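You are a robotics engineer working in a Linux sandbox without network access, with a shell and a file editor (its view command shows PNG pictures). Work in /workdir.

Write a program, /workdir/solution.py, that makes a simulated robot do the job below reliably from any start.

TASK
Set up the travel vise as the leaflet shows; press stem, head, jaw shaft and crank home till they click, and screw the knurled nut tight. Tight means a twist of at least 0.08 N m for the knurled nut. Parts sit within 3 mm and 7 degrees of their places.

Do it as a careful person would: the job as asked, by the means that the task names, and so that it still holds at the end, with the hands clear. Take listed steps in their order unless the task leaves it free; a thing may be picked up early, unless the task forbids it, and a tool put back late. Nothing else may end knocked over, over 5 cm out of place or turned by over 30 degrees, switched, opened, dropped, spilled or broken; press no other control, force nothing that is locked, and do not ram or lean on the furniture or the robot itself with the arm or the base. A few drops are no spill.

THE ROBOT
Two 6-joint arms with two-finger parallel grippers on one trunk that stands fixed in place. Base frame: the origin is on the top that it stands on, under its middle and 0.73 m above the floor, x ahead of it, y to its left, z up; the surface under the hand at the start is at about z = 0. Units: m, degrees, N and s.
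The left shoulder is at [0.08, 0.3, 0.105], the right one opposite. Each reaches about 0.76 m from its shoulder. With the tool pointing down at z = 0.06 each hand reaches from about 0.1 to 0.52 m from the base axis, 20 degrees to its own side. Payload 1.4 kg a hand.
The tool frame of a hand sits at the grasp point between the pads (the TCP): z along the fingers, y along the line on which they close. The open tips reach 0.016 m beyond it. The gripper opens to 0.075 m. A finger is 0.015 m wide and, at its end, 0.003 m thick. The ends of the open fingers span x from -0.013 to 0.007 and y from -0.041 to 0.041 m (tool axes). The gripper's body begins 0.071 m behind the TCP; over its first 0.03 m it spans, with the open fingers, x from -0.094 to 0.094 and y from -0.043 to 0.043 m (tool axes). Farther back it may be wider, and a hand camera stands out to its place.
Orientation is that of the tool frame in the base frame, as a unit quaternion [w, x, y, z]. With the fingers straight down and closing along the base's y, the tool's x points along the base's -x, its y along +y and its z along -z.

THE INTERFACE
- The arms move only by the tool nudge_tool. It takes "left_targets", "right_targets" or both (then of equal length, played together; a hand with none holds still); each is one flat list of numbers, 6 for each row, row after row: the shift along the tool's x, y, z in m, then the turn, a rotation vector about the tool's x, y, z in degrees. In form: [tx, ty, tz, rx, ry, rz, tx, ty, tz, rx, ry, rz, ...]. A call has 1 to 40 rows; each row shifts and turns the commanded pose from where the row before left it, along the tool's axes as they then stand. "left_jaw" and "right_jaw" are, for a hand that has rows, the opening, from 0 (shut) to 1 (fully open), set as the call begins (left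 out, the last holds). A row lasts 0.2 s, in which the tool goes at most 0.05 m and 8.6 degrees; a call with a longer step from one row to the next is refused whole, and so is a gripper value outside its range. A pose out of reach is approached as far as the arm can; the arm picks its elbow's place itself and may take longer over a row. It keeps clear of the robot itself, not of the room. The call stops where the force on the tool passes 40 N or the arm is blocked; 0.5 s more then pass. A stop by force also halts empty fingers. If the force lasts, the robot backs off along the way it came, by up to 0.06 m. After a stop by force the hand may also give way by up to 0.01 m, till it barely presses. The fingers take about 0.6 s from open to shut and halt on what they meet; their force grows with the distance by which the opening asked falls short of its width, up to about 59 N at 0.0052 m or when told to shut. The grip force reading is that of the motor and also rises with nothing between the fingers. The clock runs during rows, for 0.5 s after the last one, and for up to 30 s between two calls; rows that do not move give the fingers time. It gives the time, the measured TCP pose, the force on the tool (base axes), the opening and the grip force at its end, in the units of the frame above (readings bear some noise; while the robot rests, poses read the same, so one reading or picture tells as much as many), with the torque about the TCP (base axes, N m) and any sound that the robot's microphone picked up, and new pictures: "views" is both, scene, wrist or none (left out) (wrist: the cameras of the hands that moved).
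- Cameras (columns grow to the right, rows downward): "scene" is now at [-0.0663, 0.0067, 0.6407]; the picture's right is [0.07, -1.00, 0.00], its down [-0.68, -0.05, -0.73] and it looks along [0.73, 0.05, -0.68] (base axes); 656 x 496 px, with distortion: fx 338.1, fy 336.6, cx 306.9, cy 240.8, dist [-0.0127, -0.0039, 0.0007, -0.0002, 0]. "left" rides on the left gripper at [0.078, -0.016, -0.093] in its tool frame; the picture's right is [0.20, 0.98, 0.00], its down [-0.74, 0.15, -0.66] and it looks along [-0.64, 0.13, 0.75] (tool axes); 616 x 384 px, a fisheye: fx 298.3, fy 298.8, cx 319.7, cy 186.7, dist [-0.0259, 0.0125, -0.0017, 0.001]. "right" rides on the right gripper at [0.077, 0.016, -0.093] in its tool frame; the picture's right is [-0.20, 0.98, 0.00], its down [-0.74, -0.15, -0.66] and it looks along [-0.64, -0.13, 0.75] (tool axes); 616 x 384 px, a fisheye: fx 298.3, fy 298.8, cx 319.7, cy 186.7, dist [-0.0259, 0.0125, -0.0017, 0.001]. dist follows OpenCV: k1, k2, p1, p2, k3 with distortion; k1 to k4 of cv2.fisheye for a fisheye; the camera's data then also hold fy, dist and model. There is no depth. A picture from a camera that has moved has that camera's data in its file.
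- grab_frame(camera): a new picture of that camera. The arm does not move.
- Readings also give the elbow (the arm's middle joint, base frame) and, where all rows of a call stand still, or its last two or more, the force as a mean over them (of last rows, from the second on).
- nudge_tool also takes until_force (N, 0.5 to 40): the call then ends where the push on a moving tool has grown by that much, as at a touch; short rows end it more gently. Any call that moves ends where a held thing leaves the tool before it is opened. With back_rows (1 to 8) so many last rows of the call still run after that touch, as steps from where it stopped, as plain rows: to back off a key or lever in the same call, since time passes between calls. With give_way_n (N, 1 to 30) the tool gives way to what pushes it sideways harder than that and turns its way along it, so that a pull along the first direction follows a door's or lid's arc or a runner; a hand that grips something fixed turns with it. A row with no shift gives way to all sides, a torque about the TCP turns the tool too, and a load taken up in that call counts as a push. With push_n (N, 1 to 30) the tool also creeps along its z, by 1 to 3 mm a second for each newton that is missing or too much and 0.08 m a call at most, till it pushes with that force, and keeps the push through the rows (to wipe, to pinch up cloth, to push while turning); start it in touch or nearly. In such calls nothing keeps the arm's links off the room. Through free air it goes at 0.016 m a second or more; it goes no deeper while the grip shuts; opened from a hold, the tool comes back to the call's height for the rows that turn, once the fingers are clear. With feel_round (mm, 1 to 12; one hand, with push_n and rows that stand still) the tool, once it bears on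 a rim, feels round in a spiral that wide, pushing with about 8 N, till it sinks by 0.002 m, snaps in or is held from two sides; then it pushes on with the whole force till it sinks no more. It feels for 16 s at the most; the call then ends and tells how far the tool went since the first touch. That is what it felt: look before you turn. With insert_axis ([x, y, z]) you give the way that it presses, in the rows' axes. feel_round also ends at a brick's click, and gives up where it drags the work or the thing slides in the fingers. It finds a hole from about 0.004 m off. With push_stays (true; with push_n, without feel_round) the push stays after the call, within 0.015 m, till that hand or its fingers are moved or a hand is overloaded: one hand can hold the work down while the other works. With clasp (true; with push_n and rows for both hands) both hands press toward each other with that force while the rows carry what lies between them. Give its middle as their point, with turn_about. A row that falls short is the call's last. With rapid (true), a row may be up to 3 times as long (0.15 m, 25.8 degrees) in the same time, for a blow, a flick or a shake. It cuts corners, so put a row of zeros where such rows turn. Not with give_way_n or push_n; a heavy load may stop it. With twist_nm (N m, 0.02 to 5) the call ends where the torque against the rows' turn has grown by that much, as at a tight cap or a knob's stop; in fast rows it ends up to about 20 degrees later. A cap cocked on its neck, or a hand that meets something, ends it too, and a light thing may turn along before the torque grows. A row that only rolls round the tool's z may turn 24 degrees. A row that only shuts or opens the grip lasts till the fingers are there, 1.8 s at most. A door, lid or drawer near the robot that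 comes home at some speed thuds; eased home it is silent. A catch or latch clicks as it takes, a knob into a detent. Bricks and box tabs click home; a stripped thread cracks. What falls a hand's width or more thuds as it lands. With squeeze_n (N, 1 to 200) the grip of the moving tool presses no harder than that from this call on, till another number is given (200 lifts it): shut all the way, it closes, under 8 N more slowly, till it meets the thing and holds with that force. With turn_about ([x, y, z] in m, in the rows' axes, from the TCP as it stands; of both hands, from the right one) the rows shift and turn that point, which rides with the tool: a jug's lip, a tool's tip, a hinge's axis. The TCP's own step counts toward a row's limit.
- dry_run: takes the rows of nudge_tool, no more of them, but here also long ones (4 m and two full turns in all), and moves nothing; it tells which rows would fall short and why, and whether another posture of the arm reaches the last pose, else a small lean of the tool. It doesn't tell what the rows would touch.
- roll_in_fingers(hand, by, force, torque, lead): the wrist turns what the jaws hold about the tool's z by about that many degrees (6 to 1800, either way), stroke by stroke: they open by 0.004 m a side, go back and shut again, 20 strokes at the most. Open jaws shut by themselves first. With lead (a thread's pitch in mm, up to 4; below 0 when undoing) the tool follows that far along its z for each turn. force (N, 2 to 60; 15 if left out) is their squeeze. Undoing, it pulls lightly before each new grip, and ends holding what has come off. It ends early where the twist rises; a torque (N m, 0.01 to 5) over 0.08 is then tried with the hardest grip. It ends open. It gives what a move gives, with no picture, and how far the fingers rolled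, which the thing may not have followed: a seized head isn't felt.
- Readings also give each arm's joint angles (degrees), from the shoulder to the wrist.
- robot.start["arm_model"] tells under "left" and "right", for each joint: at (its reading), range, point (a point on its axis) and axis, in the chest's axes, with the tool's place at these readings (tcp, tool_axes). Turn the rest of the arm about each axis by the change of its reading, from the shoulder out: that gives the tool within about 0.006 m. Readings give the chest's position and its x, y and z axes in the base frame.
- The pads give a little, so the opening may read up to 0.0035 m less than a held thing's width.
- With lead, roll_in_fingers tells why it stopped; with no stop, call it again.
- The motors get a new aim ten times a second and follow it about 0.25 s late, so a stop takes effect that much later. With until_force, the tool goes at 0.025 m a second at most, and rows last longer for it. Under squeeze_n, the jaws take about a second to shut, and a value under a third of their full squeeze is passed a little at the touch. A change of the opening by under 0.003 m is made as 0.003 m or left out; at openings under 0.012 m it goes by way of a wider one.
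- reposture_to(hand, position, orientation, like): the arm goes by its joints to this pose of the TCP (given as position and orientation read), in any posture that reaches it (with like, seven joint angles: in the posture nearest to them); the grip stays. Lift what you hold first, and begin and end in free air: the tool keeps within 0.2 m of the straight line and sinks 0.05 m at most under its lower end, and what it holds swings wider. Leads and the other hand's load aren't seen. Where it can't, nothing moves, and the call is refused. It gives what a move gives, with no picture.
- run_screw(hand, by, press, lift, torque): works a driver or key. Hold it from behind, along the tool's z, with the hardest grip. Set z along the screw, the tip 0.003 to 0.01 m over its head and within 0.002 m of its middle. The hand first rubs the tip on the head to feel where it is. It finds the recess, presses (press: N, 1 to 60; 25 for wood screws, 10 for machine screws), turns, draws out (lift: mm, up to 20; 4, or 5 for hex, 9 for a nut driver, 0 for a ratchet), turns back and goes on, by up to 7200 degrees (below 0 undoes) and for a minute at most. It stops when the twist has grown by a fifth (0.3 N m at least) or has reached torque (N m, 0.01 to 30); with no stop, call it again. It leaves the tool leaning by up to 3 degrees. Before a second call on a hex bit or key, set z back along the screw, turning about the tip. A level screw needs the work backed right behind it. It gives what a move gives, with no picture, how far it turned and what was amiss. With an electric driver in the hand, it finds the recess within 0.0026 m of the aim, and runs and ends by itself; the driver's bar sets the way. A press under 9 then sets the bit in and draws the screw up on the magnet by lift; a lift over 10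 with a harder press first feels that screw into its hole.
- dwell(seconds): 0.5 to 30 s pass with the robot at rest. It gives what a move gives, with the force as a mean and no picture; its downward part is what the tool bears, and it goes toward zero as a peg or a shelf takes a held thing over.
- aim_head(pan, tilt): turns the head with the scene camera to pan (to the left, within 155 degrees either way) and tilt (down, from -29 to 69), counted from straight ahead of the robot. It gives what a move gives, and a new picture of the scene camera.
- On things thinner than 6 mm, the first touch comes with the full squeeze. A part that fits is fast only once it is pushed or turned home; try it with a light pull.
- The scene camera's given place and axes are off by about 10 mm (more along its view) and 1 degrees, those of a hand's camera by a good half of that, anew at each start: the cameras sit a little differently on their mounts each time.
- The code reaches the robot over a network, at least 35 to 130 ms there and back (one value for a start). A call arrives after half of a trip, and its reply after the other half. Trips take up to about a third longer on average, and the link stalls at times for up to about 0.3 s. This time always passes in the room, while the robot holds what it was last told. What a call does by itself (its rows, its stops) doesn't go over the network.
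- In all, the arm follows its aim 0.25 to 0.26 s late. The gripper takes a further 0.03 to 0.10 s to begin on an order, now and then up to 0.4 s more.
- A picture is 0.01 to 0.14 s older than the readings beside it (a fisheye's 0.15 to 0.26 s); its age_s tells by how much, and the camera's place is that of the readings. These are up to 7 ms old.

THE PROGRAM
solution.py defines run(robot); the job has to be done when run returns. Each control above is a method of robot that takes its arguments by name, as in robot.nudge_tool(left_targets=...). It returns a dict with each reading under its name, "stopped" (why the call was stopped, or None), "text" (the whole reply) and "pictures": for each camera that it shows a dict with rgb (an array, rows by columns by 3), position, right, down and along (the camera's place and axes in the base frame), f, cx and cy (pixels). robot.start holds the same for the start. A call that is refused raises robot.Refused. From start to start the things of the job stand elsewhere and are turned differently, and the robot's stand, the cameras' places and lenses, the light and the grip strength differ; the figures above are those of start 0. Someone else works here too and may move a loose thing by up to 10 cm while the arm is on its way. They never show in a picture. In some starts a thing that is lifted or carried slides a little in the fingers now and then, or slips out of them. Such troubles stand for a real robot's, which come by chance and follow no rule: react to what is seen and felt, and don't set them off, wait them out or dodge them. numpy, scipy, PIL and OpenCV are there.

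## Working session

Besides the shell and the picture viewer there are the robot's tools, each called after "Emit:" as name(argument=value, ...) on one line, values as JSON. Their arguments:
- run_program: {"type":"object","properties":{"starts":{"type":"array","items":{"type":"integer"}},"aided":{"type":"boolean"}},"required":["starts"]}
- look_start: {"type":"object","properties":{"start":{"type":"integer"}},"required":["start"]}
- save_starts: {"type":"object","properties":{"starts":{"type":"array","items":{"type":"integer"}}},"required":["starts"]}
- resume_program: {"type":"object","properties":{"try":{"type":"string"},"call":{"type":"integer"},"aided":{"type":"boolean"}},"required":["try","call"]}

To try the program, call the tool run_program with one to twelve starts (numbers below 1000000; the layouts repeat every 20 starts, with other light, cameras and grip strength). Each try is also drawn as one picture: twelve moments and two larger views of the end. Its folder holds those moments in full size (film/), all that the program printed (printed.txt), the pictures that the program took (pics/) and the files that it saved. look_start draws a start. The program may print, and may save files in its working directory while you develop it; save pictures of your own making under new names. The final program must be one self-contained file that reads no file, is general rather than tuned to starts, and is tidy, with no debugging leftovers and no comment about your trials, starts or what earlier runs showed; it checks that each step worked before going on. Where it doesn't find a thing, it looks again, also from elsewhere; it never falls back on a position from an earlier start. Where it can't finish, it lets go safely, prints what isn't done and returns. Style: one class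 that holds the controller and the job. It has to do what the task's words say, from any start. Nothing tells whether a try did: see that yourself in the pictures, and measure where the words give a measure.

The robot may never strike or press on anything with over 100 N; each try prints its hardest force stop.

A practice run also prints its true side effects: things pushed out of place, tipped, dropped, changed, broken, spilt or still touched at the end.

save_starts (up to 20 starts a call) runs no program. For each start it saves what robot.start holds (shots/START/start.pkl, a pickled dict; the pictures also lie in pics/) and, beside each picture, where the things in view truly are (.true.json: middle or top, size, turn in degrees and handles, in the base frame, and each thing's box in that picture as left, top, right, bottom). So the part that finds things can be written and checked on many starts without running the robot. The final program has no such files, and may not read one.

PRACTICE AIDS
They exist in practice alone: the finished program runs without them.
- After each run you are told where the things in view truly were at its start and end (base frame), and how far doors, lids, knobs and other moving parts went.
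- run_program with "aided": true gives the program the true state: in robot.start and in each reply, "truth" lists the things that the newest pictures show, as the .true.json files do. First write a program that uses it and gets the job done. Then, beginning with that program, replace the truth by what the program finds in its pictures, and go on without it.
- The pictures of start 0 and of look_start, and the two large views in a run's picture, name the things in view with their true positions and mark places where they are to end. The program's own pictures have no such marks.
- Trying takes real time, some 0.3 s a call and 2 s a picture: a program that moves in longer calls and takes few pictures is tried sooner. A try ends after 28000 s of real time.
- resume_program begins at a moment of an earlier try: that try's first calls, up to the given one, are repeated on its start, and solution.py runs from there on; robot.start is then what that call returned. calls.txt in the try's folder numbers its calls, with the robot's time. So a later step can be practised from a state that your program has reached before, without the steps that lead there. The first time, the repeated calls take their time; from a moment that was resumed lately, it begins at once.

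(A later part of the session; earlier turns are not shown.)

```bash
cd /workdir; cat src/g_class.py
```

```text
# ---------------------------------------------------------------- the robot and the job

EYES = {'left': 'left eye', 'right': 'right eye', 'scene': 'scene eye'}
PLAY = np.radians([0.06, 0.1, 0.1, 0.15, 0.15, 0.15])
PARKED = {'left': np.radians([25, -25, 95, 75, 90, 0]), 'right': np.radians([-25, -25, 95, 75, 90, 0])}
SITE = shift([0.17, -0.04, 0]) @ turn(Z, -90)
WORK_ROOM = [box((-135, 190), (-60, 60), (0, 100), DARK)]
HOVER, LIFT, HOME, REGRIP = 0.04, 0.03, 0.005, 3.0
STANDS = ('holder', 'cradle')
FLEX, SURE = 0.25 * MM, 0.56


class ViseBuilder:
    """Keeps a filtered picture of the arms and the parts, plans and drives the arms, and does the job.
    A step that fails raises RuntimeError."""

    def __init__(self, robot):
        self.robot, self.now = robot, robot.start
        self.things, self.arms, self.slots = {}, {}, {}
        self.covariance = np.zeros((0, 0))
        self.random = np.random.default_rng(0)
        self.clutter, self.misleading, self.done, self.fumbled = [], [], [], set()
        self.site, self.helper, self.steady_aim, self.clicked = SITE, None, None, set()
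        for hand in HANDS:
            data = robot.start['arm_model'][hand]
            base = (np.array(robot.start['chest position']) + data['point'][0]) * [1, 1, 0]
            q = angles_for(base, self.tool_reading(hand))
            lens = view_of(robot.start['pictures'][hand])
            self.arms[hand] = Record(base=base, limits=np.radians(data['range'])[JOINTS].T, q=q, aim=q, trim=np.zeros(6),
                                     offset=np.zeros(6), play=np.zeros(6), opening=WIDEST, burden=0, lens=lens)
            self.reset((hand, 'offset'), np.diag(np.radians([0.5, 0.6, 0.7, 2.2, 2.2, 2.2]) ** 2))
            self.reset((hand, 'play'), np.diag(PLAY ** 2))
            mount = inverse(self.tool_reading(hand)) @ lens.read
            self.attach(EYES[hand], hand, mount, spread(0.35, [3.5, 3.5, 7]))

    # ------------------------------------------------------------ what is known

    def tool_reading(self, hand):
        rotation = Rotation.from_quat(np.roll(self.now[hand + '_orientation'], -1)).as_matrix()
        return pose(rotation, self.now[hand + '_position'])

    def reset(self, key, covariance):
        """Gives six states of the filter a new covariance, tied to no others."""
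        if key not in self.slots:
            self.slots[key] = slice(len(self.covariance), len(self.covariance) + 6)
            self.covariance = np.pad(self.covariance, (0, 6))
        slot = self.slots[key]
        self.covariance[slot], self.covariance[:, slot] = 0, 0
        self.covariance[slot, slot] = covariance

    def attach(self, name, parent, local, covariance):
        self.things[name] = Record(parent=parent, local=local, rough=False)
        self.reset(name, covariance)

    def angles(self, hand):
        arm = self.arms[hand]
        return arm.q + arm.offset + arm.play

    def world(self, name):
        if name is None:
            return np.eye(4)
        if name in HANDS:
            return tool_at(self.arms[name].base, self.angles(name))
        return self.world(self.things[name].parent) @ self.things[name].local

    def sensitivity(self, name):
        """How the filter's states move a thing, as a twist in the base frame."""
        if name in self.things:
            rows = self.sensitivity(self.things[name].parent)
            rows[:, self.slots[name]] = adjoint(self.world(name))
            return rows
        rows = np.zeros((6, len(self.covariance)))
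        if name in HANDS:
            for kind in ('offset', 'play'):
                rows[:, self.slots[name, kind]] = jacobian(self.arms[name].base, self.angles(name))
        return rows

    def relative(self, name, frame):
        """How the filter's states move a thing against a frame, as a twist in its own."""
        return adjoint(inverse(self.world(name))) @ (self.sensitivity(name) - self.sensitivity(frame))

    def doubt(self, name, frame):
        rows = self.relative(name, frame)
        return rows @ self.covariance @ rows.T

    def absorb(self, name, eye, fit):
        """Takes a fit into the filter, trusting it no further than the models are exact."""
        rows = self.relative(name, eye)
        twist = to_twist(inverse(self.world(name)) @ self.world(eye) @ fit.place)
        middle = np.average(fit.seen.points, axis=0, weights=fit.seen.weights)
        toward = inverse(fit.place)[:3, 3] - middle
        distance, size = np.linalg.norm(toward), np.linalg.norm(fit.seen.points - middle, axis=1).mean()
        floor = spread(0.1 + 0.4 * MM * distance / size / DEG / 0.1, 0.8 * distance)
        floor[3:, 3:] += np.outer(toward, toward) * (0.002 + 0.15 * MM / size) ** 2
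        floor = adjoint(shift(middle)) @ floor @ adjoint(shift(middle)).T
        soften = np.linalg.inv(np.eye(6) + fit.information @ floor)
        information, pull = soften @ fit.information, soften @ (fit.information @ twist + fit.pull)
        cross = self.covariance @ rows.T
        gain = cross @ np.linalg.inv(np.eye(6) + information @ rows @ cross)
        change = gain @ pull
        self.covariance -= gain @ information @ cross.T
        self.covariance = (self.covariance + self.covariance.T) / 2
        for key, thing in self.things.items():
            thing.local = thing.local @ from_twist(change[self.slots[key]])
        for hand, arm in self.arms.items():
            arm.offset = arm.offset + change[self.slots[hand, 'offset']]
            arm.play = arm.play + change[self.slots[hand, 'play']]

    def lay(self, name, world, degrees, millimetres):
        """Notes that a part rests on the table, in the stance that is nearest to a pose."""
        look = LOOKS[name]
        stance = max(look.stances + look.knocked, key=lambda stance: stance.pose[2, :3] @ world[2, :3])
        level = turn(Z, heading(world @ inverse(stance.pose))) @ stance.pose
        level[:2, 3] += (carry(world, look.anchor) - carry(level, look.anchor))[:2]
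        lean = 0.2 if abs(stance.pose[2, 2]) > 0.99 or name == 'head' else 1.5
        covariance = table_spread(level, look.anchor, degrees, millimetres, lean)
        if stance.stand and stance.stand not in self.things:
            self.attach(stance.stand, None, level, covariance)
            self.attach(name, stance.stand, np.eye(4), spread(0.4, 0.5))
        else:
            self.attach(name, None, level, covariance)

    def forget(self, name):
        """Drops what is known of a part, and of the stand that it is in."""
        parent = self.things.pop(name).parent
        if parent in STANDS:
            del self.things[parent]

    def loosen(self, name, covariance):
        self.covariance[self.slots[name], self.slots[name]] += covariance

    def held(self, hand):
        return next((name for name in LOOKS if name in self.things and self.things[name].parent == hand), None)

    def rough(self, name):
        """Whether a thing, or what stands in it, has been seen only from afar."""
        return any(thing.rough for key, thing in self.things.items() if name in (key, thing.parent))

    def bodies(self):
        return [name for name in self.things if name not in EYES.values()]

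    def shape(self, name):
        return MODELS[name.split()[0]]

    def arm_solids(self, hand):
        frames = chain(self.arms[hand].base, self.angles(hand))
        return [(solids, frames[k]) for k, solids in LINKS[hand].items()] + [
            (FINGERS[side], frames[6] @ shift(side * Y * self.arms[hand].opening / 2)) for side in (1, -1)]

    # ------------------------------------------------------------ seeing

    def picture(self, camera):
        return view_of(self.robot.grab_frame(camera=camera)['pictures'][camera])

    def screens(self, camera, target=None, eye=None):
        """All that may hide a thing from a camera."""
        back = inverse(self.world(EYES[camera]) if eye is None else eye)
        found = [screen_of(MAST, back, 5 * MM)] if camera == 'scene' else []
        for hand in HANDS:
            solids = self.arm_solids(hand)
            if hand == camera:
                own = inverse(self.things[EYES[hand]].local) @ inverse(self.world(hand))
                found += [screen_of(s[:1] if s is LINKS[hand][6] else s, own @ at, 0.7 * MM) for s, at in solids[-3:]]
            else:
                found += [screen_of(s, back @ at, (6 if camera == 'scene' else 2) * MM) for s, at in solids]
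        return found + [screen_of(self.shape(name).solids, back @ self.world(name),
                                  3 * MM if camera == 'scene' and target not in self.things else -0.3 * MM)
                        for name in self.bodies() if name != target
                        and not (name in STANDS and target in self.things and self.things[target].rough)]

    def track(self, view, camera, name):
        """Fits a known thing. True if it is there, False if it should show and doesn't, None if it is out of sight."""
        eye, shape, others = EYES[camera], self.shape(name), self.screens(camera, name)
        prior = inverse(self.world(eye)) @ self.world(name)
        seen = outline(view, shape, prior, others)
        if seen.weights.sum() < 50 or seen.share < 0.2:
            return None
        parent, extra = self.things[name].parent, np.zeros((6, 6))
        covariance = self.doubt(name, eye) + spread(0.3, 0.4)
        fit = match(view, shape, prior, covariance, others)
        if quality(fit) < 0.78 and name in LOOKS and parent in (None, *HANDS):
            pads = adjoint(inverse(self.things[name].local) @ shift(PAD))
            loose = (pads @ spread([6, 8, 4], [4, 1, 4]) @ pads.T if parent else
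                     table_spread(self.world(name), LOOKS[name].anchor, 8, 6, 0.2))
            moved = match(view, shape, prior, covariance + loose, others)
            if quality(moved) > max(quality(fit) + 0.06, SURE + 0.04):
                fit, extra = moved, loose
        if quality(fit) < SURE:
            return False if seen.share > 0.5 else None
        self.loosen(name, extra)
        self.absorb(name, eye, fit)
        return True

    def look(self, camera, *first, view=None):
        """Takes a picture and fits all that is known and near. Gives the picture, with what was seen in it."""
        view = view or self.picture(camera)
        eye = self.world(EYES[camera])[:3, 3]
        near = [name for name in self.bodies() if name in LOOKS and not self.rough(name)
                and (camera == 'scene' or np.linalg.norm(self.world(name)[:3, 3] - eye) < 0.3)]
        near.sort(key=lambda name: -self.shape(name).radius)
        view.seen = {name: self.track(view, camera, name) for name in dict.fromkeys([*first, *near])}
        return view

    def calibrate(self, hand):
        """Finds how the hand's camera sits from how it sees the open fingers."""
        view, eye = self.arms[hand].lens, EYES[hand]
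        shape, prior = open_fingers(self.now[hand + '_gripper_width']), inverse(self.things[eye].local)
        fit = match(view, shape, prior, self.doubt(hand, eye), particles=2500)
        if quality(fit) > SURE:
            self.absorb(hand, eye, fit)

    def spot(self, view, camera, name, around=None, reach=1.0, knocked=False):
        """Looks for a part all over a picture, or around a place, and notes where it is."""
        def wanted(points):
            chosen = in_region(points) if around is None else np.linalg.norm(points - around[:2], axis=1) < reach
            for place in [place for wrong, place in self.misleading if wrong == name]:
                chosen &= np.linalg.norm(points - place[:2], axis=1) > 0.025
            return chosen
        look, eye, known = LOOKS[name], EYES[camera], self.things.get(name)
        stances = [stance for stance in look.stances if stance.stand not in self.things or known and known.parent]
        fits = detect(view, self.world(eye), look, stances + knocked * look.knocked, self.screens(camera, name), wanted,
                      12 if knocked else 8)
        if not fits or fits[0].worth < (0.5 if camera == 'scene' else SURE):
            return False
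        fit = fits[0]
        if not known or np.greater(gap(self.world(name), fit.world), (0.03, 12)).any():
            if known:
                self.forget(name)
            self.lay(name, fit.world, 20, 30)
        self.absorb(name, eye, fit)
        self.things[name].rough = np.linalg.norm(fit.place[:3, 3]) > 0.27
        if self.things[name].rough:
            self.loosen(self.things[name].parent or name, table_spread(fit.world, look.anchor, 3, 2, 0.1))
        return True

    def overview(self):
        """Parks the arms and finds the leaflets and the parts from above."""
        for hand in HANDS:
            self.calibrate(hand)
        rise = {hand: [arm.q, arm.q + np.radians([0, -15, 0, 0, 0, 0]), PARKED[hand]] for hand, arm in self.arms.items()}
        self.drive({hand: self.rows_along(hand, path) for hand, path in rise.items()})
        view = view_of(self.robot.aim_head(pan=0, tilt=52)['pictures']['scene'])
        self.attach(EYES['scene'], None, view.read, spread(0.5, [5, 5, 10]))
        for k, fit in enumerate(find_leaflets(view, view.read, self.screens('scene'))):
            world = view.read @ fit.place
            level = shift(world[:3, 3] * [1, 1, 0]) @ turn(Z, heading(world))
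            self.attach(f'leaflet {k}', None, level, spread([0.2, 0.5, 3], [30, 30, 1]))
            self.absorb(f'leaflet {k}', EYES['scene'], fit)
        for name in LOOKS:
            self.spot(view, 'scene', name)

    # ------------------------------------------------------------ driving

    def drive(self, paths, **options):
        """Sends the arms through commanded joint angles, one row for each."""
        count = max(map(len, paths.values()))
        for first in range(0, count, 40):
            rows = {}
            for hand, path in paths.items():
                arm = self.arms[hand]
                part = np.array([arm.aim] + [path[min(k, len(path) - 1)] for k in range(first, min(first + 40, count))])
                tools = tool_at(arm.base, part)
                twists = np.array([to_twist(inverse(a) @ b) for a, b in zip(tools, tools[1:])])
                rows[hand + '_targets'] = np.c_[twists[:, 3:], twists[:, :3] / DEG].ravel().tolist()
                arm.aim = part[-1]
            self.note(self.robot.nudge_tool(**rows, **options))
            if self.now['stopped'] or 'out of reach' in self.now['text']:
                for hand in paths:
                    self.arms[hand].aim, self.arms[hand].trim = self.arms[hand].q, np.zeros(6)
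                raise RuntimeError(self.now['stopped'] or 'a pose was out of reach')

    def note(self, reply):
        """Takes in the readings. The joints' play is drawn anew as far as they have moved."""
        self.now = reply
        if re.search('heard:.*(snap|click)', reply['text']):
            self.clicked.update(filter(None, map(self.held, HANDS)))
        for hand, arm in self.arms.items():
            q, slot = angles_for(arm.base, self.tool_reading(hand)), self.slots[hand, 'play']
            kept = np.exp(-np.abs(q - arm.q).max() / (12 * DEG))
            self.covariance[slot] *= kept
            self.covariance[:, slot] *= kept
            self.covariance[slot, slot] += (1 - kept ** 2) * np.diag(PLAY ** 2)
            arm.q, arm.play, arm.opening = q, arm.play * kept, reply[hand + '_gripper_width']
        for name in self.bodies():
            self.loosen(name, spread(0.02, 0.02))

    def rows_along(self, hand, corners, pace=1.0):
        """Rows through corners in joint space, slow at the ends of each stretch."""
        rows = []
        for a, b in zip(corners, corners[1:]):
            tools = tool_at(self.arms[hand].base, np.linspace(a, b, 21))
            steps = np.array([gap(s, t) for s, t in zip(tools, tools[1:])]).max(0) * 20
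            count = int(max(steps[0] / 0.045, steps[1] / 8, np.abs(b - a).max() / (10 * DEG)) / pace * 1.3) + 2
            t = np.arange(1, count + 1) / count
            rows += list(a + np.outer(t - 0.28 * np.sin(2 * np.pi * t) / (2 * np.pi), b - a)) + [b]
        return rows

    def give(self, hand, q, force, point):
        """The angles by which the soft joints give under a force at a point of the tool."""
        base = self.arms[hand].base
        return jacobian(base, q).T @ np.r_[np.cross(carry(tool_at(base, q), point), force), force] / STIFFNESS

    def command(self, hand, q):
        """The command that brings the joints to these angles with the load that the hand bears."""
        arm, name = self.arms[hand], self.held(hand)
        sag = self.give(hand, q, -arm.burden * Z, carry(self.things[name].local, MODELS[name].middle)) if name else 0
        return q - arm.offset - arm.play + arm.trim - sag

    def command_for(self, hand, tool):
        return self.command(hand, angles_for(self.arms[hand].base, tool))

    def line(self, hand, tool, step=0.012):
        """Rows that take the tool straight to a pose."""
        arm = self.arms[hand]
        start, end = tool_at(arm.base, np.array([arm.aim, self.command_for(hand, tool)]))
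        twist = to_twist(inverse(start) @ end)
        count = int(max(np.linalg.norm(twist[3:]) / step, np.linalg.norm(twist[:3]) / (5 * DEG))) + 1
        return angles_for(arm.base, np.array([start @ from_twist(twist * (k + 1) / count) for k in range(count)]))

    def glide(self, hand, tool, step=0.012, gain=0.5):
        """Goes straight to a pose, and trims the next command by a share of the miss. Gives the miss, as a twist."""
        arm = self.arms[hand]
        self.drive({hand: self.line(hand, tool, step)})
        arm.trim = arm.trim + gain * (angles_for(arm.base, tool) - self.angles(hand))
        return to_twist(inverse(tool) @ self.world(hand))

    def settle(self, hand, tool, within=0.8 * MM, tries=6):
        for k in range(tries):
            miss = self.glide(hand, tool, gain=0.7 if k < 2 else 0.5)
            if np.linalg.norm(miss[3:]) < within and np.linalg.norm(miss[:3]) < 700 * within * DEG:
                return

    def set_jaw(self, hand, opening, **options):
        self.drive({hand: [self.arms[hand].aim]}, **{hand + '_jaw': min(opening / WIDEST, 1.0)}, **options)

    # ------------------------------------------------------------ planning

    def obstacles(self, hand, skip=()):
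        """Solids that an arm has to keep clear of, each with its pose and an extra margin."""
        found = [(self.shape(name).solids, self.world(name), 6 * MM if self.rough(name) or ' ' in name else 0)
                 for name in self.bodies() if name not in skip and self.things[name].parent != hand]
        other = other_hand(hand)
        if other not in skip:
            found += [(solids, place, 15 * MM if self.steady_aim is None else 4 * MM) for solids, place in self.arm_solids(other)]
        return found + [(MAST, np.eye(4), 10 * MM)]

    def clearance(self, hand, q, opening, obstacles, load=None, floor=0):
        """How far an arm stays from the table, the obstacles and itself, for each of a stack of joint angles.
        A load is a part's name and its pose in the hand; the table counts as lower by the floor."""
        frames = chain(self.arms[hand].base, q)
        sets = {**LINK_BALLS[hand], 6: hand_balls(hand, opening)}
        if load:
            sets[6] = np.vstack([sets[6], np.c_[carry(load[1], LOAD_BALLS[load[0]][:, :3]), LOAD_BALLS[load[0]][:, 3]]])
        spheres = {k: np.concatenate([b[:, :3] @ frames[:, k, :3, :3].transpose(0, 2, 1) + frames[:, k, None, :3, 3],
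                                      np.broadcast_to(b[:, 3:], (len(q), len(b), 1))], -1) for k, b in sets.items()}
        moving = np.concatenate([spheres[k] for k in (1, 2, 3, 6)], 1)
        least = (moving[..., 2] - moving[..., 3]).min(1) + floor
        for solids, place, margin in obstacles:
            corners = carry(place, np.vstack([s.corners for s in solids]))
            reach = moving[..., 3:] + margin + 0.03
            near = ((moving[..., :3] > corners.min(0) - reach) & (moving[..., :3] < corners.max(0) + reach)).all(-1)
            if near.any():
                apart = distance_to(solids, place, moving[near][:, None], margin + 0.03) - margin
                np.minimum.at(least, np.nonzero(near)[0], apart)
        for k in (0, 1):
            own = (spheres[6][..., :3] - frames[:, k, None, :3, 3]) @ frames[:, k, :3, :3]
            apart = distance_to(LINKS[hand][k], np.eye(4), np.concatenate([own, spheres[6][..., 3:]], -1), 0.05)
            least = np.minimum(least, apart - 10 * MM)
        return np.minimum(least, 0.03)

    def strain(self, hand, tools):
        """A cost for each of a stack of tool poses: it grows near the joints' ends and where the hand's body is low."""
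        arm = self.arms[hand]
        q = angles_for(arm.base, tools) - arm.offset
        room = np.minimum(q - arm.limits[0], arm.limits[1] - q) / DEG
        room[..., 2] = np.minimum(room[..., 2], q[..., 2] / DEG - 22)
        corners = np.vstack([s.corners for s in LINKS[hand][6]])
        lowest = (tools[..., 2, :3] @ corners.T).min(-1) + tools[..., 2, 3]
        cost = (ramp(room, 22, 0) ** 2).sum(-1) + 1.5 * ramp(lowest, 0.055, 0.01)
        return np.where((room.min(-1) > 2.5) & (lowest > 0.012), cost, np.inf)

    def load(self, hand):
        name = self.held(hand)
        return name and (name, self.things[name].local)

    def route(self, hand, goal, opening):
        """Corners in joint space of a clear way to the goal: straight if it can be, else by raised places."""
        arm, obstacles, load = self.arms[hand], self.obstacles(hand) + self.clutter, self.load(hand)
        ends = np.array([self.angles(hand), goal])
        places, rooms = tool_at(arm.base, ends)[:, :3, 3], self.clearance(hand, ends, opening, obstacles, load)
        known = {}
        if rooms[1] < -3 * MM:
            return None

        def clear(a, b):
            key = a.tobytes(), b.tobytes()
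            if key not in known:
                q = np.linspace(a, b, int(np.abs(b - a).max() / (3 * DEG)) + 4)
                away = np.linalg.norm(tool_at(arm.base, q)[:, None, :3, 3] - places, axis=2)
                needed = np.minimum((rooms - 2 * MM + 0.15 * away).min(1), 0.016)
                known[key] = all((self.clearance(hand, q[k::3], opening, obstacles, load) >= needed[k::3]).all()
                                 for k in range(3))
            return known[key]

        def raised(q):
            tool = tool_at(arm.base, q)
            tools = np.array([shift(up * Z) @ tool @ shift(-back * Z)
                              for up, back in ((0.04, 0), (0, 0.05), (0.09, 0), (0, 0.11), (0.07, 0.06), (0.16, 0))])
            options = list(np.clip(angles_for(arm.base, tools), arm.limits[0] + 4 * DEG, arm.limits[1] - 4 * DEG))
            options += [q + np.radians([0, -k, 0, 0, 0, 0]) for k in (15, 30)]
            return [option for option in options if (option > arm.limits[0]).all() and (option < arm.limits[1]).all()]

        def length(path):
            return sum(np.abs((b - a) * [1, 1, 1, 0.6, 0.6, 0.4]).max() + 0.15 for a, b in zip(path, path[1:]))

        middles = ends.mean(0) + self.random.normal(size=(25, 6)) * np.radians([25, 20, 25, 30, 20, 30])
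        middles = [q for q in middles if np.isfinite(self.strain(hand, tool_at(arm.base, q)))] + [PARKED[hand]]
        paths = [[ends[0], *outs, *mids, *ins, goal] for outs in [[]] + [[q] for q in raised(ends[0])]
                 for ins in [[]] + [[q] for q in raised(goal)] for mids in [[]] + [[q] for q in middles]]
        for path in sorted(paths, key=length):
            legs = list(zip(path, path[1:]))
            if all(clear(a, b) for a, b in [legs[0], legs[-1], *legs]):
                return path
        return None

    def travel(self, hand, goal, opening=None):
        """Takes an arm to joint angles, or its tool to a pose; parks the other arm if that is in the way."""
        arm, other = self.arms[hand], other_hand(hand)
        goal = angles_for(arm.base, goal) if goal.ndim == 2 else goal
        widest = max(arm.opening, opening or 0)
        idle = goal is not PARKED[hand] and not self.held(other) and other != self.helper
        crowd = [(solids, place, 0.04) for solids, place in self.arm_solids(other)]
        path = None
        if not idle or self.clearance(hand, goal[None], widest, crowd, self.load(hand), floor=1) > 0.02:
            path = self.route(hand, goal, widest)
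        if path is None and idle:
            self.park(other)
            path = self.route(hand, goal, widest)
        if path is None:
            raise RuntimeError(f'the {hand} arm found no clear way')
        corners = [arm.aim] + [np.clip(self.command(hand, q), *(arm.limits + [[DEG], [-DEG]])) for q in path[1:]]
        jaw = {} if opening is None else {hand + '_jaw': min(opening / WIDEST, 1.0)}
        self.drive({hand: self.rows_along(hand, corners, 0.6 if self.held(hand) else 0.9)}, **jaw)

    def park(self, hand):
        if np.abs(self.angles(hand) - PARKED[hand]).max() > 8 * DEG:
            self.travel(hand, PARKED[hand])
```

```bash
cd /workdir; cat src/h_plan.py src/i_act.py
```

```text
    def upright(self, hand, tool):
        """A pose, leaned outward about the TCP as far as the wrist needs it to be."""
        arm = self.arms[hand]
        normal = unit(np.cross(Z, tool[:3, 3] - arm.base))
        for degrees in range(0, 60, 2):
            leaned = pose(turn(normal, -degrees)[:3, :3] @ tool[:3, :3], tool[:3, 3])
            if (angles_for(arm.base, leaned) - arm.offset)[3] < arm.limits[1][3] - 3 * DEG:
                return leaned
        return tool

    def vantage(self, hand, points, name=None, distance=0.18, across=None):
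        """Joint angles at which the hand's camera sees points: from above, or from the side and across a direction."""
        arm, mount, middle = self.arms[hand], self.things[EYES[hand]].local, points.mean(0)
        swing = np.arctan2(*(middle - arm.base)[1::-1])
        angles = np.radians(list(itertools.product(range(80, 200, 10), range(-60, 61, 15), range(-90, 91, 30))))
        tools = np.tile(np.eye(4), (len(angles), 1, 1))
        tools[:, :3, :3] = (rotations(Z, swing) @ rotations(Y, angles[:, 0]) @ rotations(X, angles[:, 1])
                            @ rotations(Z, angles[:, 2]))
        sight = unit(np.array([-0.38, -0.09 * np.sign(mount[1, 3]), 0.92]))
        tools[:, :3, 3] = middle - tools[:, :3, :3] @ (mount[:3, 3] + distance * sight)
        q, sights = angles_for(arm.base, tools), tools[:, :3, :3] @ sight
        costs = self.strain(hand, tools) + 0.15 * np.abs(q - arm.q).sum(1)
        if across is None:
            costs += 4 * np.abs(sights[:, 2] + 0.8)
        else:
            costs += 4 * np.abs(sights[:, 2] + 0.45) + 4 * (unit(sights[:, :2]) @ unit(across[:2])) ** 2
        obstacles, best = self.obstacles(hand) + self.clutter, (np.inf, None)
        for k in np.argsort(costs)[:150]:
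            if costs[k] < best[0] and self.clearance(hand, q[k:k + 1], arm.opening, obstacles, self.load(hand)) > 0.02:
                eye = tools[k] @ mount
                seen = carry(inverse(eye), points)
                lost = hidden(seen, self.screens(hand, name, eye)) | ~in_picture(arm.lens, seen)
                best = min(best, (costs[k] + 6 * lost.mean(), k), key=lambda option: option[0])
        return None if best[1] is None else q[best[1]]

    def seats(self, name):
        """The poses in which a part may sit in the vise."""
        if name == 'pedestal':
            return [self.site]
        fit = FITS[name]
        parent = self.world(fit.parent) if fit.parent in self.done else self.seats(fit.parent)[0]
        return [parent @ seat for seat in fit.seats]

    def room_on_table(self, name, places, keep_site_free=True):
        """How far a part at each of these poses is from all else on the table."""
        shape = LOAD_BALLS[name]
        spheres = np.concatenate([shape[:, :3] @ places[:, :3, :3].transpose(0, 2, 1) + places[:, None, :3, 3],
                                  np.broadcast_to(shape[:, 3:], (len(places), len(shape), 1))], -1)
        solids = [(self.shape(other).solids, self.world(other)) for other in self.bodies()
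                  if other != name and self.things[other].parent not in HANDS]
        solids += [item[:2] for item in self.clutter] + [(MAST, np.eye(4))] + keep_site_free * [(WORK_ROOM, self.site)]
        solids += [(LINKS[hand][0], shift(arm.base)) for hand, arm in self.arms.items()]
        return np.min([distance_to(*item, spheres, 0.04) for item in solids], axis=0)

    def stages(self, name):
        """Free poses on the table at which a part can be set down, with a cost for being near other things."""
        look, middle = LOOKS[name], MODELS[name].middle
        stances = look.stances if look.stances[0].stand is None else look.knocked
        places = np.array([shift([x, y, 0]) @ turn(Z, yaw) @ shift(-carry(stance.pose, middle) * [1, 1, 0]) @ stance.pose
                           for x in np.arange(0.17, 0.43, 0.05) for y in np.arange(-0.25, 0.21, 0.05)
                           for stance in stances for yaw in range(0, look.period if stance.pose[2, 2] > 0.9 else 360, 30)])
        room = self.room_on_table(name, places)
        chosen = np.argsort(self.random.uniform(0, 0.004, len(room)) - room)[:300]
        chosen = chosen[room[chosen] > 0.012]
        return places[chosen], ramp(room[chosen], 0.04, 0.01)

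    def passable(self, name, hand, k, place, back, tool=None):
        """The opening with which the hand can take or leave a part at a place, or None. It carries it as far as back."""
        grips, base = GRIPS[name], self.arms[hand].base
        tool = place @ grips.poses[k] if tool is None else tool
        obstacles = self.obstacles(hand, (name, other_hand(hand))) + self.clutter
        q = angles_for(base, np.array([shift(t * back) @ tool for t in (0, 0.3, 0.6, 1)]))
        if self.clearance(hand, q, grips.widths[k], obstacles).min() < -1 * MM:
            return None
        q = angles_for(base, np.array([self.upright(hand, tool @ shift(-t * HOVER * Z)) for t in (0, 0.3, 0.6, 1)]))
        obstacles.append((MODELS[name].solids, tool @ inverse(grips.poses[k]), 0))
        for extra, needed in ((0.024, 3 * MM), (0.016, 1 * MM), (0.012, -1 * MM)):
            rooms = self.clearance(hand, q, min(grips.widths[k] + extra, WIDEST), obstacles, floor=needed + 1 * MM)
            if rooms.min() > needed and rooms[-1] > 4 * MM:
                return min(grips.widths[k] + extra, WIDEST)
        return None

    def grip_costs(self, name, places, back, lean=0):
        """The cost of each place, hand and grip; with a lean, the part is turned by that about the line of the pads."""
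        tools = places[:, None] @ (GRIPS[name].poses @ shift(PAD) @ turn(Y, lean) @ shift(-PAD))
        raised = shift(back) @ tools
        return np.stack([self.strain(hand, tools) + 0.5 * self.strain(hand, raised) for hand in HANDS], 1)

    def plan(self, name, aside=False):
        """The first of the cheapest moves that bring a part to its seat: the hand, the grip, the opening, and either
        the seat's number or the place on the table where it is to be gripped anew."""
        grips, fit, start, seats = GRIPS[name], FITS.get(name), self.world(name), np.array(self.seats(name))
        back = LIFT * Z if fit is None else seats[0, :3, :3] @ -fit.way * (fit.travel + 0.012)
        first = self.grip_costs(name, start[None], LIFT * Z)[0] + grips.costs
        last = self.grip_costs(name, seats, back) + self.fitting_costs(name, seats)
        stages, checked, leans = None, {}, range(-LEANS.get(name, 0), LEANS.get(name, 0) + 1, 10)

        def passable(costs, index, hand, k, place, way, tool=None):
            key = id(costs), index
            if key not in checked:
                checked[key] = self.passable(name, HANDS[hand], k, place, way, tool)
            if checked[key] is None:
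                costs[index] = np.inf
            return checked[key]

        def least(costs):
            return np.unravel_index(np.argmin(costs), costs.shape)

        for _ in range(1500):
            direct = first + last + (np.inf if aside else 0)
            seat, hand, k = least(direct)
            if stages is None and direct.min() > REGRIP + 1.5:
                stages, crowding = self.stages(name)
                takes = self.grip_costs(name, stages, LIFT * Z) + grips.costs
                leaves = np.array([self.grip_costs(name, stages, LIFT * Z, lean) + abs(lean) / 8 for lean in leans])
                leaves += crowding[:, None, None] + REGRIP
            if stages is not None and len(stages):
                onward = (takes + last.min(0)).min((1, 2))
                by_stage = first + leaves.min(0) + np.minimum(onward, 30 + takes.min((1, 2)))[:, None, None]
                if by_stage.min() < direct.min():
                    stage, hand, k = least(by_stage)
                    lean = leaves[:, stage, hand, k].argmin()
                    tool = stages[stage] @ grips.poses[k] @ shift(PAD) @ turn(Y, leans[lean]) @ shift(-PAD)
                    place = tool @ inverse(grips.poses[k])
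                    drop = shift(-Z * carry(place, MODELS[name].corners)[:, 2].min())
                    seat, next_hand, j = least(takes[stage] + last)
                    if (passable(first, (hand, k), hand, k, start, LIFT * Z)
                            and passable(leaves, (lean, stage, hand, k), hand, k, place, LIFT * Z, drop @ tool)
                            and (onward[stage] == np.inf
                                 or passable(last, (seat, next_hand, j), next_hand, j, seats[seat], back)
                                 and passable(takes, (stage, next_hand, j), next_hand, j, stages[stage], LIFT * Z))):
                        return Record(hand=HANDS[hand], grip=k, opening=checked[id(first), (hand, k)], seat=None,
                                      place=drop @ place, cost=by_stage.min())
                    continue
            if direct.min() == np.inf:
                break
            if (passable(first, (hand, k), hand, k, start, LIFT * Z)
                    and passable(last, (seat, hand, k), hand, k, seats[seat], back)):
                return Record(hand=HANDS[hand], grip=k, opening=checked[id(first), (hand, k)], seat=seat,
                              place=seats[seat], cost=direct.min())
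        raise RuntimeError(f'no grip on the {name} was found')

    def fitting_costs(self, name, seats):
        """What speaks against each grip for putting a part in its seat."""
        tools = seats[:, None] @ GRIPS[name].poses
        costs = np.zeros((len(seats), 2, tools.shape[1]))
        if name == 'nut':
            costs += np.where(tools[:, None, :, 2, 2] < -0.999, 0, np.inf)
        if name in ('shaft', 'crank'):
            costs[:, int(name == 'crank')] = np.inf
        if name in FITS:
            costs[..., np.abs(GRIPS[name].poses[:, :3, 1] @ FITS[name].way) > 0.9] += np.inf
        return costs

    # ------------------------------------------------------------ finding

    def nearest_hands(self, point):
        """The free hands, the nearest first."""
        return sorted((hand for hand in HANDS if not self.held(hand) and hand != self.helper),
                      key=lambda hand: np.linalg.norm(self.arms[hand].base - point))

    def visit(self, points, name=None, distance=0.18):
        """Brings a free hand's camera to where it sees points. Gives the hand, or None."""
        hands = self.nearest_hands(points.mean(0))
        for attempt, hand in enumerate(hands[:1] + hands):
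            if attempt and other_hand(hand) in hands:
                self.park(other_hand(hand))
            q = self.vantage(hand, points, name, distance)
            if q is not None:
                self.travel(hand, q, WIDEST)
                return hand
        return None

    def confirm(self, name, knocked=False):
        """Looks closely at the place where a part is thought to be."""
        shape, point = MODELS[name], carry(self.world(name), LOOKS[name].anchor)
        hand = self.visit(carry(self.world(name), shape.spots[::6]), name, 0.16 + shape.radius)
        if hand and self.spot(self.look(hand), hand, name, point, 0.1 if name == 'pedestal' else 0.06, knocked):
            self.things[name].rough = False
            return True
        self.misleading.append((name, point))
        self.forget(name)
        return False

    def outlooks(self, name):
        """Pictures in which to look for a lost part: from above, then from the hands all over the table."""
        for hand in self.nearest_hands(0 * X):
            self.park(hand)
        for _ in range(2):
            yield 'scene', self.picture('scene')
        for x, y in itertools.product((0.2, 0.36, 0.52), (0, -0.18, 0.18, -0.36, 0.34)):
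            hand = self.visit(np.array([[x, y, 0]]), distance=0.28)
            if hand:
                yield hand, self.look(hand)

    def find(self, name):
        """Makes sure of where a part is."""
        knocked = name in self.fumbled
        if name in self.things and (not self.things[name].rough or self.confirm(name, knocked)):
            return
        for camera, view in self.outlooks(name):
            if self.spot(view, camera, name, knocked=knocked) and self.confirm(name, knocked):
                return
        self.misleading = []
        self.fumbled.add(name)
        raise RuntimeError(f'the {name} was not found')

    # ------------------------------------------------------------ taking and leaving

    def withdraw(self, hand):
        """Draws a hand back along its fingers."""
        self.glide(hand, self.upright(hand, self.world(hand) @ shift(-HOVER * Z)), 0.008, gain=0)

    def reach_for(self, hand, name, grip, opening):
        """Brings the open fingers round a part. False if it is not where it was."""
        planned = self.world(name)
        self.travel(hand, self.upright(hand, planned @ grip @ shift(-HOVER * Z)), opening)
        for back in (HOVER, HOVER / 2):
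            self.settle(hand, self.upright(hand, self.world(name) @ grip @ shift(-back * Z)), 2 * MM, 3)
            if self.look(hand, name).seen[name] is False:
                self.things[name].rough = True
                return False
            if np.greater(gap(planned @ grip, self.world(name) @ grip), (0.012, 10 if name != 'nut' else 180)).any():
                return False
        self.glide(hand, self.world(name) @ grip @ shift(-4 * MM * Z), 0.005)
        self.settle(hand, self.world(name) @ grip)
        return True

    def pick(self, name, move):
        """Grips a part and lifts it. False if it was not where it was thought to be."""
        hand, grip, width = move.hand, GRIPS[name].poses[move.grip], GRIPS[name].widths[move.grip]
        if not self.reach_for(hand, name, grip, move.opening):
            return False
        miss = (inverse(self.world(name) @ grip) @ self.world(hand))[:3, 3] * [1, 0, 1]
        self.set_jaw(hand, 0, squeeze_n=200)
        if not -4.5 * MM < self.arms[hand].opening - width < 2 * MM:
            self.set_jaw(hand, move.opening)
            self.withdraw(hand)
            self.things[name].rough = True
            return False
        pads, droop = adjoint(grip @ shift(PAD)), 6 if name == 'pedestal' else 1.5
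        self.attach(name, hand, inverse(grip @ shift(miss)), pads @ spread(droop, [0.8, 0.4, 0.8]) @ pads.T)
        self.arms[hand].burden = WEIGHTS.get(name, 0.3)
        self.glide(hand, shift(LIFT * Z) @ self.world(hand), 0.006)
        self.check_hold(hand, name)
        return True

    def check_hold(self, hand, name, *others):
        if self.arms[hand].opening < 1 * MM or self.look(hand, name, *others).seen[name] is False:
            raise RuntimeError(f'the {name} does not sit in the fingers as it should')

    def let_go(self, hand, extra=0.016):
        width = self.arms[hand].opening
        self.set_jaw(hand, width + 0.006)
        self.set_jaw(hand, width + extra)

    def put(self, name, move):
        """Sets a held part down on the table."""
        hand = move.hand

        def tool(height):
            return shift(height * Z) @ move.place @ inverse(self.things[name].local)
        self.travel(hand, tool(LIFT))
        self.settle(hand, tool(0.012), 1.5 * MM)
        self.check_hold(hand, name)
        self.settle(hand, tool(0.006), 1.5 * MM)
        for height in np.arange(4, -9, -1.5) * MM:
            self.glide(hand, tool(height), gain=0)
            if self.world(hand)[2, 3] - tool(height)[2, 3] > 3.5 * MM:
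                break
        self.arms[hand].burden = 0
        self.glide(hand, shift(-2 * MM * Z) @ self.world(hand), gain=0)
        place = self.world(name)
        self.let_go(hand)
        self.lay(name, place, 3, 2)
        self.withdraw(hand)
        self.things[name].rough = not self.look(hand, name).seen[name]

    def fetch(self, name, aside=False):
        """Takes a part with a grip in which it can go to its seat, or only puts it aside. Gives the move."""
        for _ in range(8):
            self.find(name)
            move = self.plan(name, aside)
            if self.pick(name, move):
                if move.seat is not None:
                    return move
                self.put(name, move)
                if aside:
                    return move
        raise RuntimeError(f'the {name} could not be taken')

    # ------------------------------------------------------------ fitting

    def standoff(self, name, seat):
        """How far a part still has to go to its seat, and how far its mouth is off to the side."""
        fit = FITS[name]
        off = carry(inverse(self.world(fit.parent) @ seat) @ self.world(name), fit.mouth) - fit.mouth
        return -off @ fit.way, np.linalg.norm(off - (off @ fit.way) * fit.way)

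    def holding(self, name, seat, depth, aside=0 * X, wiggle=0):
        """The tool's pose that holds a part at this depth before its seat; wiggles tip and turn it about its mouth."""
        fit = FITS[name]
        tip = turn(turn(fit.way, 145 * wiggle)[:3, :3] @ Y, 2 * (wiggle > 0)) @ turn(fit.way, (0, 2, -2)[wiggle % 3])
        return (self.world(fit.parent) @ seat @ shift(fit.mouth + aside - depth * fit.way) @ tip @ shift(-fit.mouth)
                @ inverse(self.things[name].local))

    def push(self, hand, tool, force, rows=2):
        """Holds a pose and pushes with a force at the pads; a hand that steadies the vise pushes back."""
        aims = {hand: self.command_for(hand, tool) + self.give(hand, self.angles(hand), force, PAD)}
        if self.steady_aim is not None:
            aims[self.helper] = self.steady_aim + self.give(self.helper, self.angles(self.helper), -force, PAD)
        rows = max(rows, *(int(np.abs(aim - self.arms[h].aim).max() / (3 * DEG)) + 1 for h, aim in aims.items()))
        self.drive({h: np.linspace(self.arms[h].aim, aim, rows + 1)[1:] for h, aim in aims.items()})

    def feed(self, name, seat, until, step, patience, aside=0 * X):
        """Moves a held part on toward its seat. Where it catches, the push grows to some newtons and it is wiggled."""
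        hand, fit = self.things[name].parent, FITS[name]
        way = (self.world(fit.parent) @ seat)[:3, :3] @ fit.way
        force, stalls, depth = 0, 0, self.standoff(name, seat)[0]
        while depth > until and stalls < (2 if depth < HOME else patience):
            self.push(hand, self.holding(name, seat, depth - step, aside, max(stalls - 2, 0)), force * way)
            now = self.standoff(name, seat)[0]
            if depth - now > 0.8 * MM:
                depth, stalls, force = now, 0, max(force - 0.5, 0)
            else:
                stalls, force = stalls + 1, min(force + 1, patience - 1)
        return depth

    def watch(self, name, seat):
        """Brings the free hand's camera to where it sees a held part and its place from the side."""
        hand, fit = self.things[name].parent, FITS[name]
        mouth = carry(self.world(fit.parent) @ seat, fit.mouth - fit.travel * fit.way)
        points = mouth + 0.014 * np.array([Z, -Z, Z / 2, -Z / 2, X / 2, -X / 2, Y / 2, -Y / 2])
        q = self.vantage(other_hand(hand), points, None, 0.22, mouth - self.world(EYES[hand])[:3, 3])
        if q is not None:
            self.travel(other_hand(hand), q, WIDEST)
            self.helper = other_hand(hand)

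    def align(self, name, seat, aside):
        """Brings a held part in line with its place, a little short of it."""
        hand, travel = self.things[name].parent, FITS[name].travel
        for distance in (0.012, 0.005, 0.005, 0.005):
            self.settle(hand, self.holding(name, seat, travel + distance))
            before = self.holding(name, seat, travel)
            self.check_hold(hand, name)
            if self.helper:
                self.look(self.helper)
            if distance < 0.01 and gap(before, self.holding(name, seat, travel))[0] < 0.6 * MM:
                break
        self.settle(hand, self.holding(name, seat, travel + 0.004, aside), 0.6 * MM)
        for distance in (3, 2, 1, 0):
            self.glide(hand, self.holding(name, seat, travel + distance * MM, aside), gain=0.4)

    def engage(self, name, seat):
        """Starts a held part into its place; after a miss it looks anew and aims a little to the side."""
        hand, fit = self.things[name].parent, FITS[name]
        for k in range(8):
            aside = (k > 1) * 1.3 * MM * turn(fit.way, 120 * k + 60 * (k > 4))[:3, :3] @ Y
            self.align(name, seat, aside)
            self.feed(name, seat, fit.travel - 5 * MM, 2.5 * MM, 5, aside)
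            self.check_hold(hand, name)
            depth, off = self.standoff(name, seat)
            if depth < fit.travel - 3 * MM and off < 3 * MM:
                return
            self.push(hand, self.holding(name, seat, fit.travel + 0.006), 0 * X)
        raise RuntimeError(f'the {name} did not go in')

    def press(self, name, seat):
        """Pushes a part home with a growing force, until it clicks."""
        hand, fit = self.things[name].parent, FITS[name]
        way, depth = (self.world(fit.parent) @ seat)[:3, :3] @ fit.way, self.standoff(name, seat)[0]
        for k, force in enumerate(range(6, 35, 2)):
            depth = max(min(depth, self.standoff(name, seat)[0] + force * FLEX), 0)
            self.push(hand, self.holding(name, seat, depth - 2 * MM, wiggle=max(k - 4, 0)), force * way, 3)
            if name in self.clicked:
                break
        self.push(hand, self.holding(name, seat, 0), (force + 2) * way, 3)
        self.push(hand, self.holding(name, seat, 0 if name in self.clicked else depth), 0 * X, 5)
        if name not in self.clicked:
            raise RuntimeError(f'the {name} did not click')

    def insert(self, name, move):
        hand, fit = move.hand, FITS[name]
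        seat = fit.seats[move.seat]
        self.travel(hand, self.holding(name, seat, fit.travel + 0.012))
        self.watch(name, seat)
        self.engage(name, seat)
        if self.helper:
            self.park(self.helper)
            self.helper = None
        depth = self.feed(name, seat, 0, 5 * MM, 4 if fit.force else 10)
        if fit.force:
            self.press(name, seat)
        elif depth > HOME:
            raise RuntimeError(f'the {name} jammed')
        self.leave(name, seat)

    def leave(self, name, seat):
        """Lets go of a part in the vise and looks whether it sits right."""
        hand, fit = self.things[name].parent, FITS[name]
        self.push(hand, self.world(hand), 0 * X)
        self.let_go(hand)
        self.attach(name, fit.parent, seat, spread(3, 1 + 3 * np.abs(fit.way)))
        self.withdraw(hand)
        seen = self.look(hand, name).seen[name]
        self.report(name, seat, 0, f'left {seen}')
```

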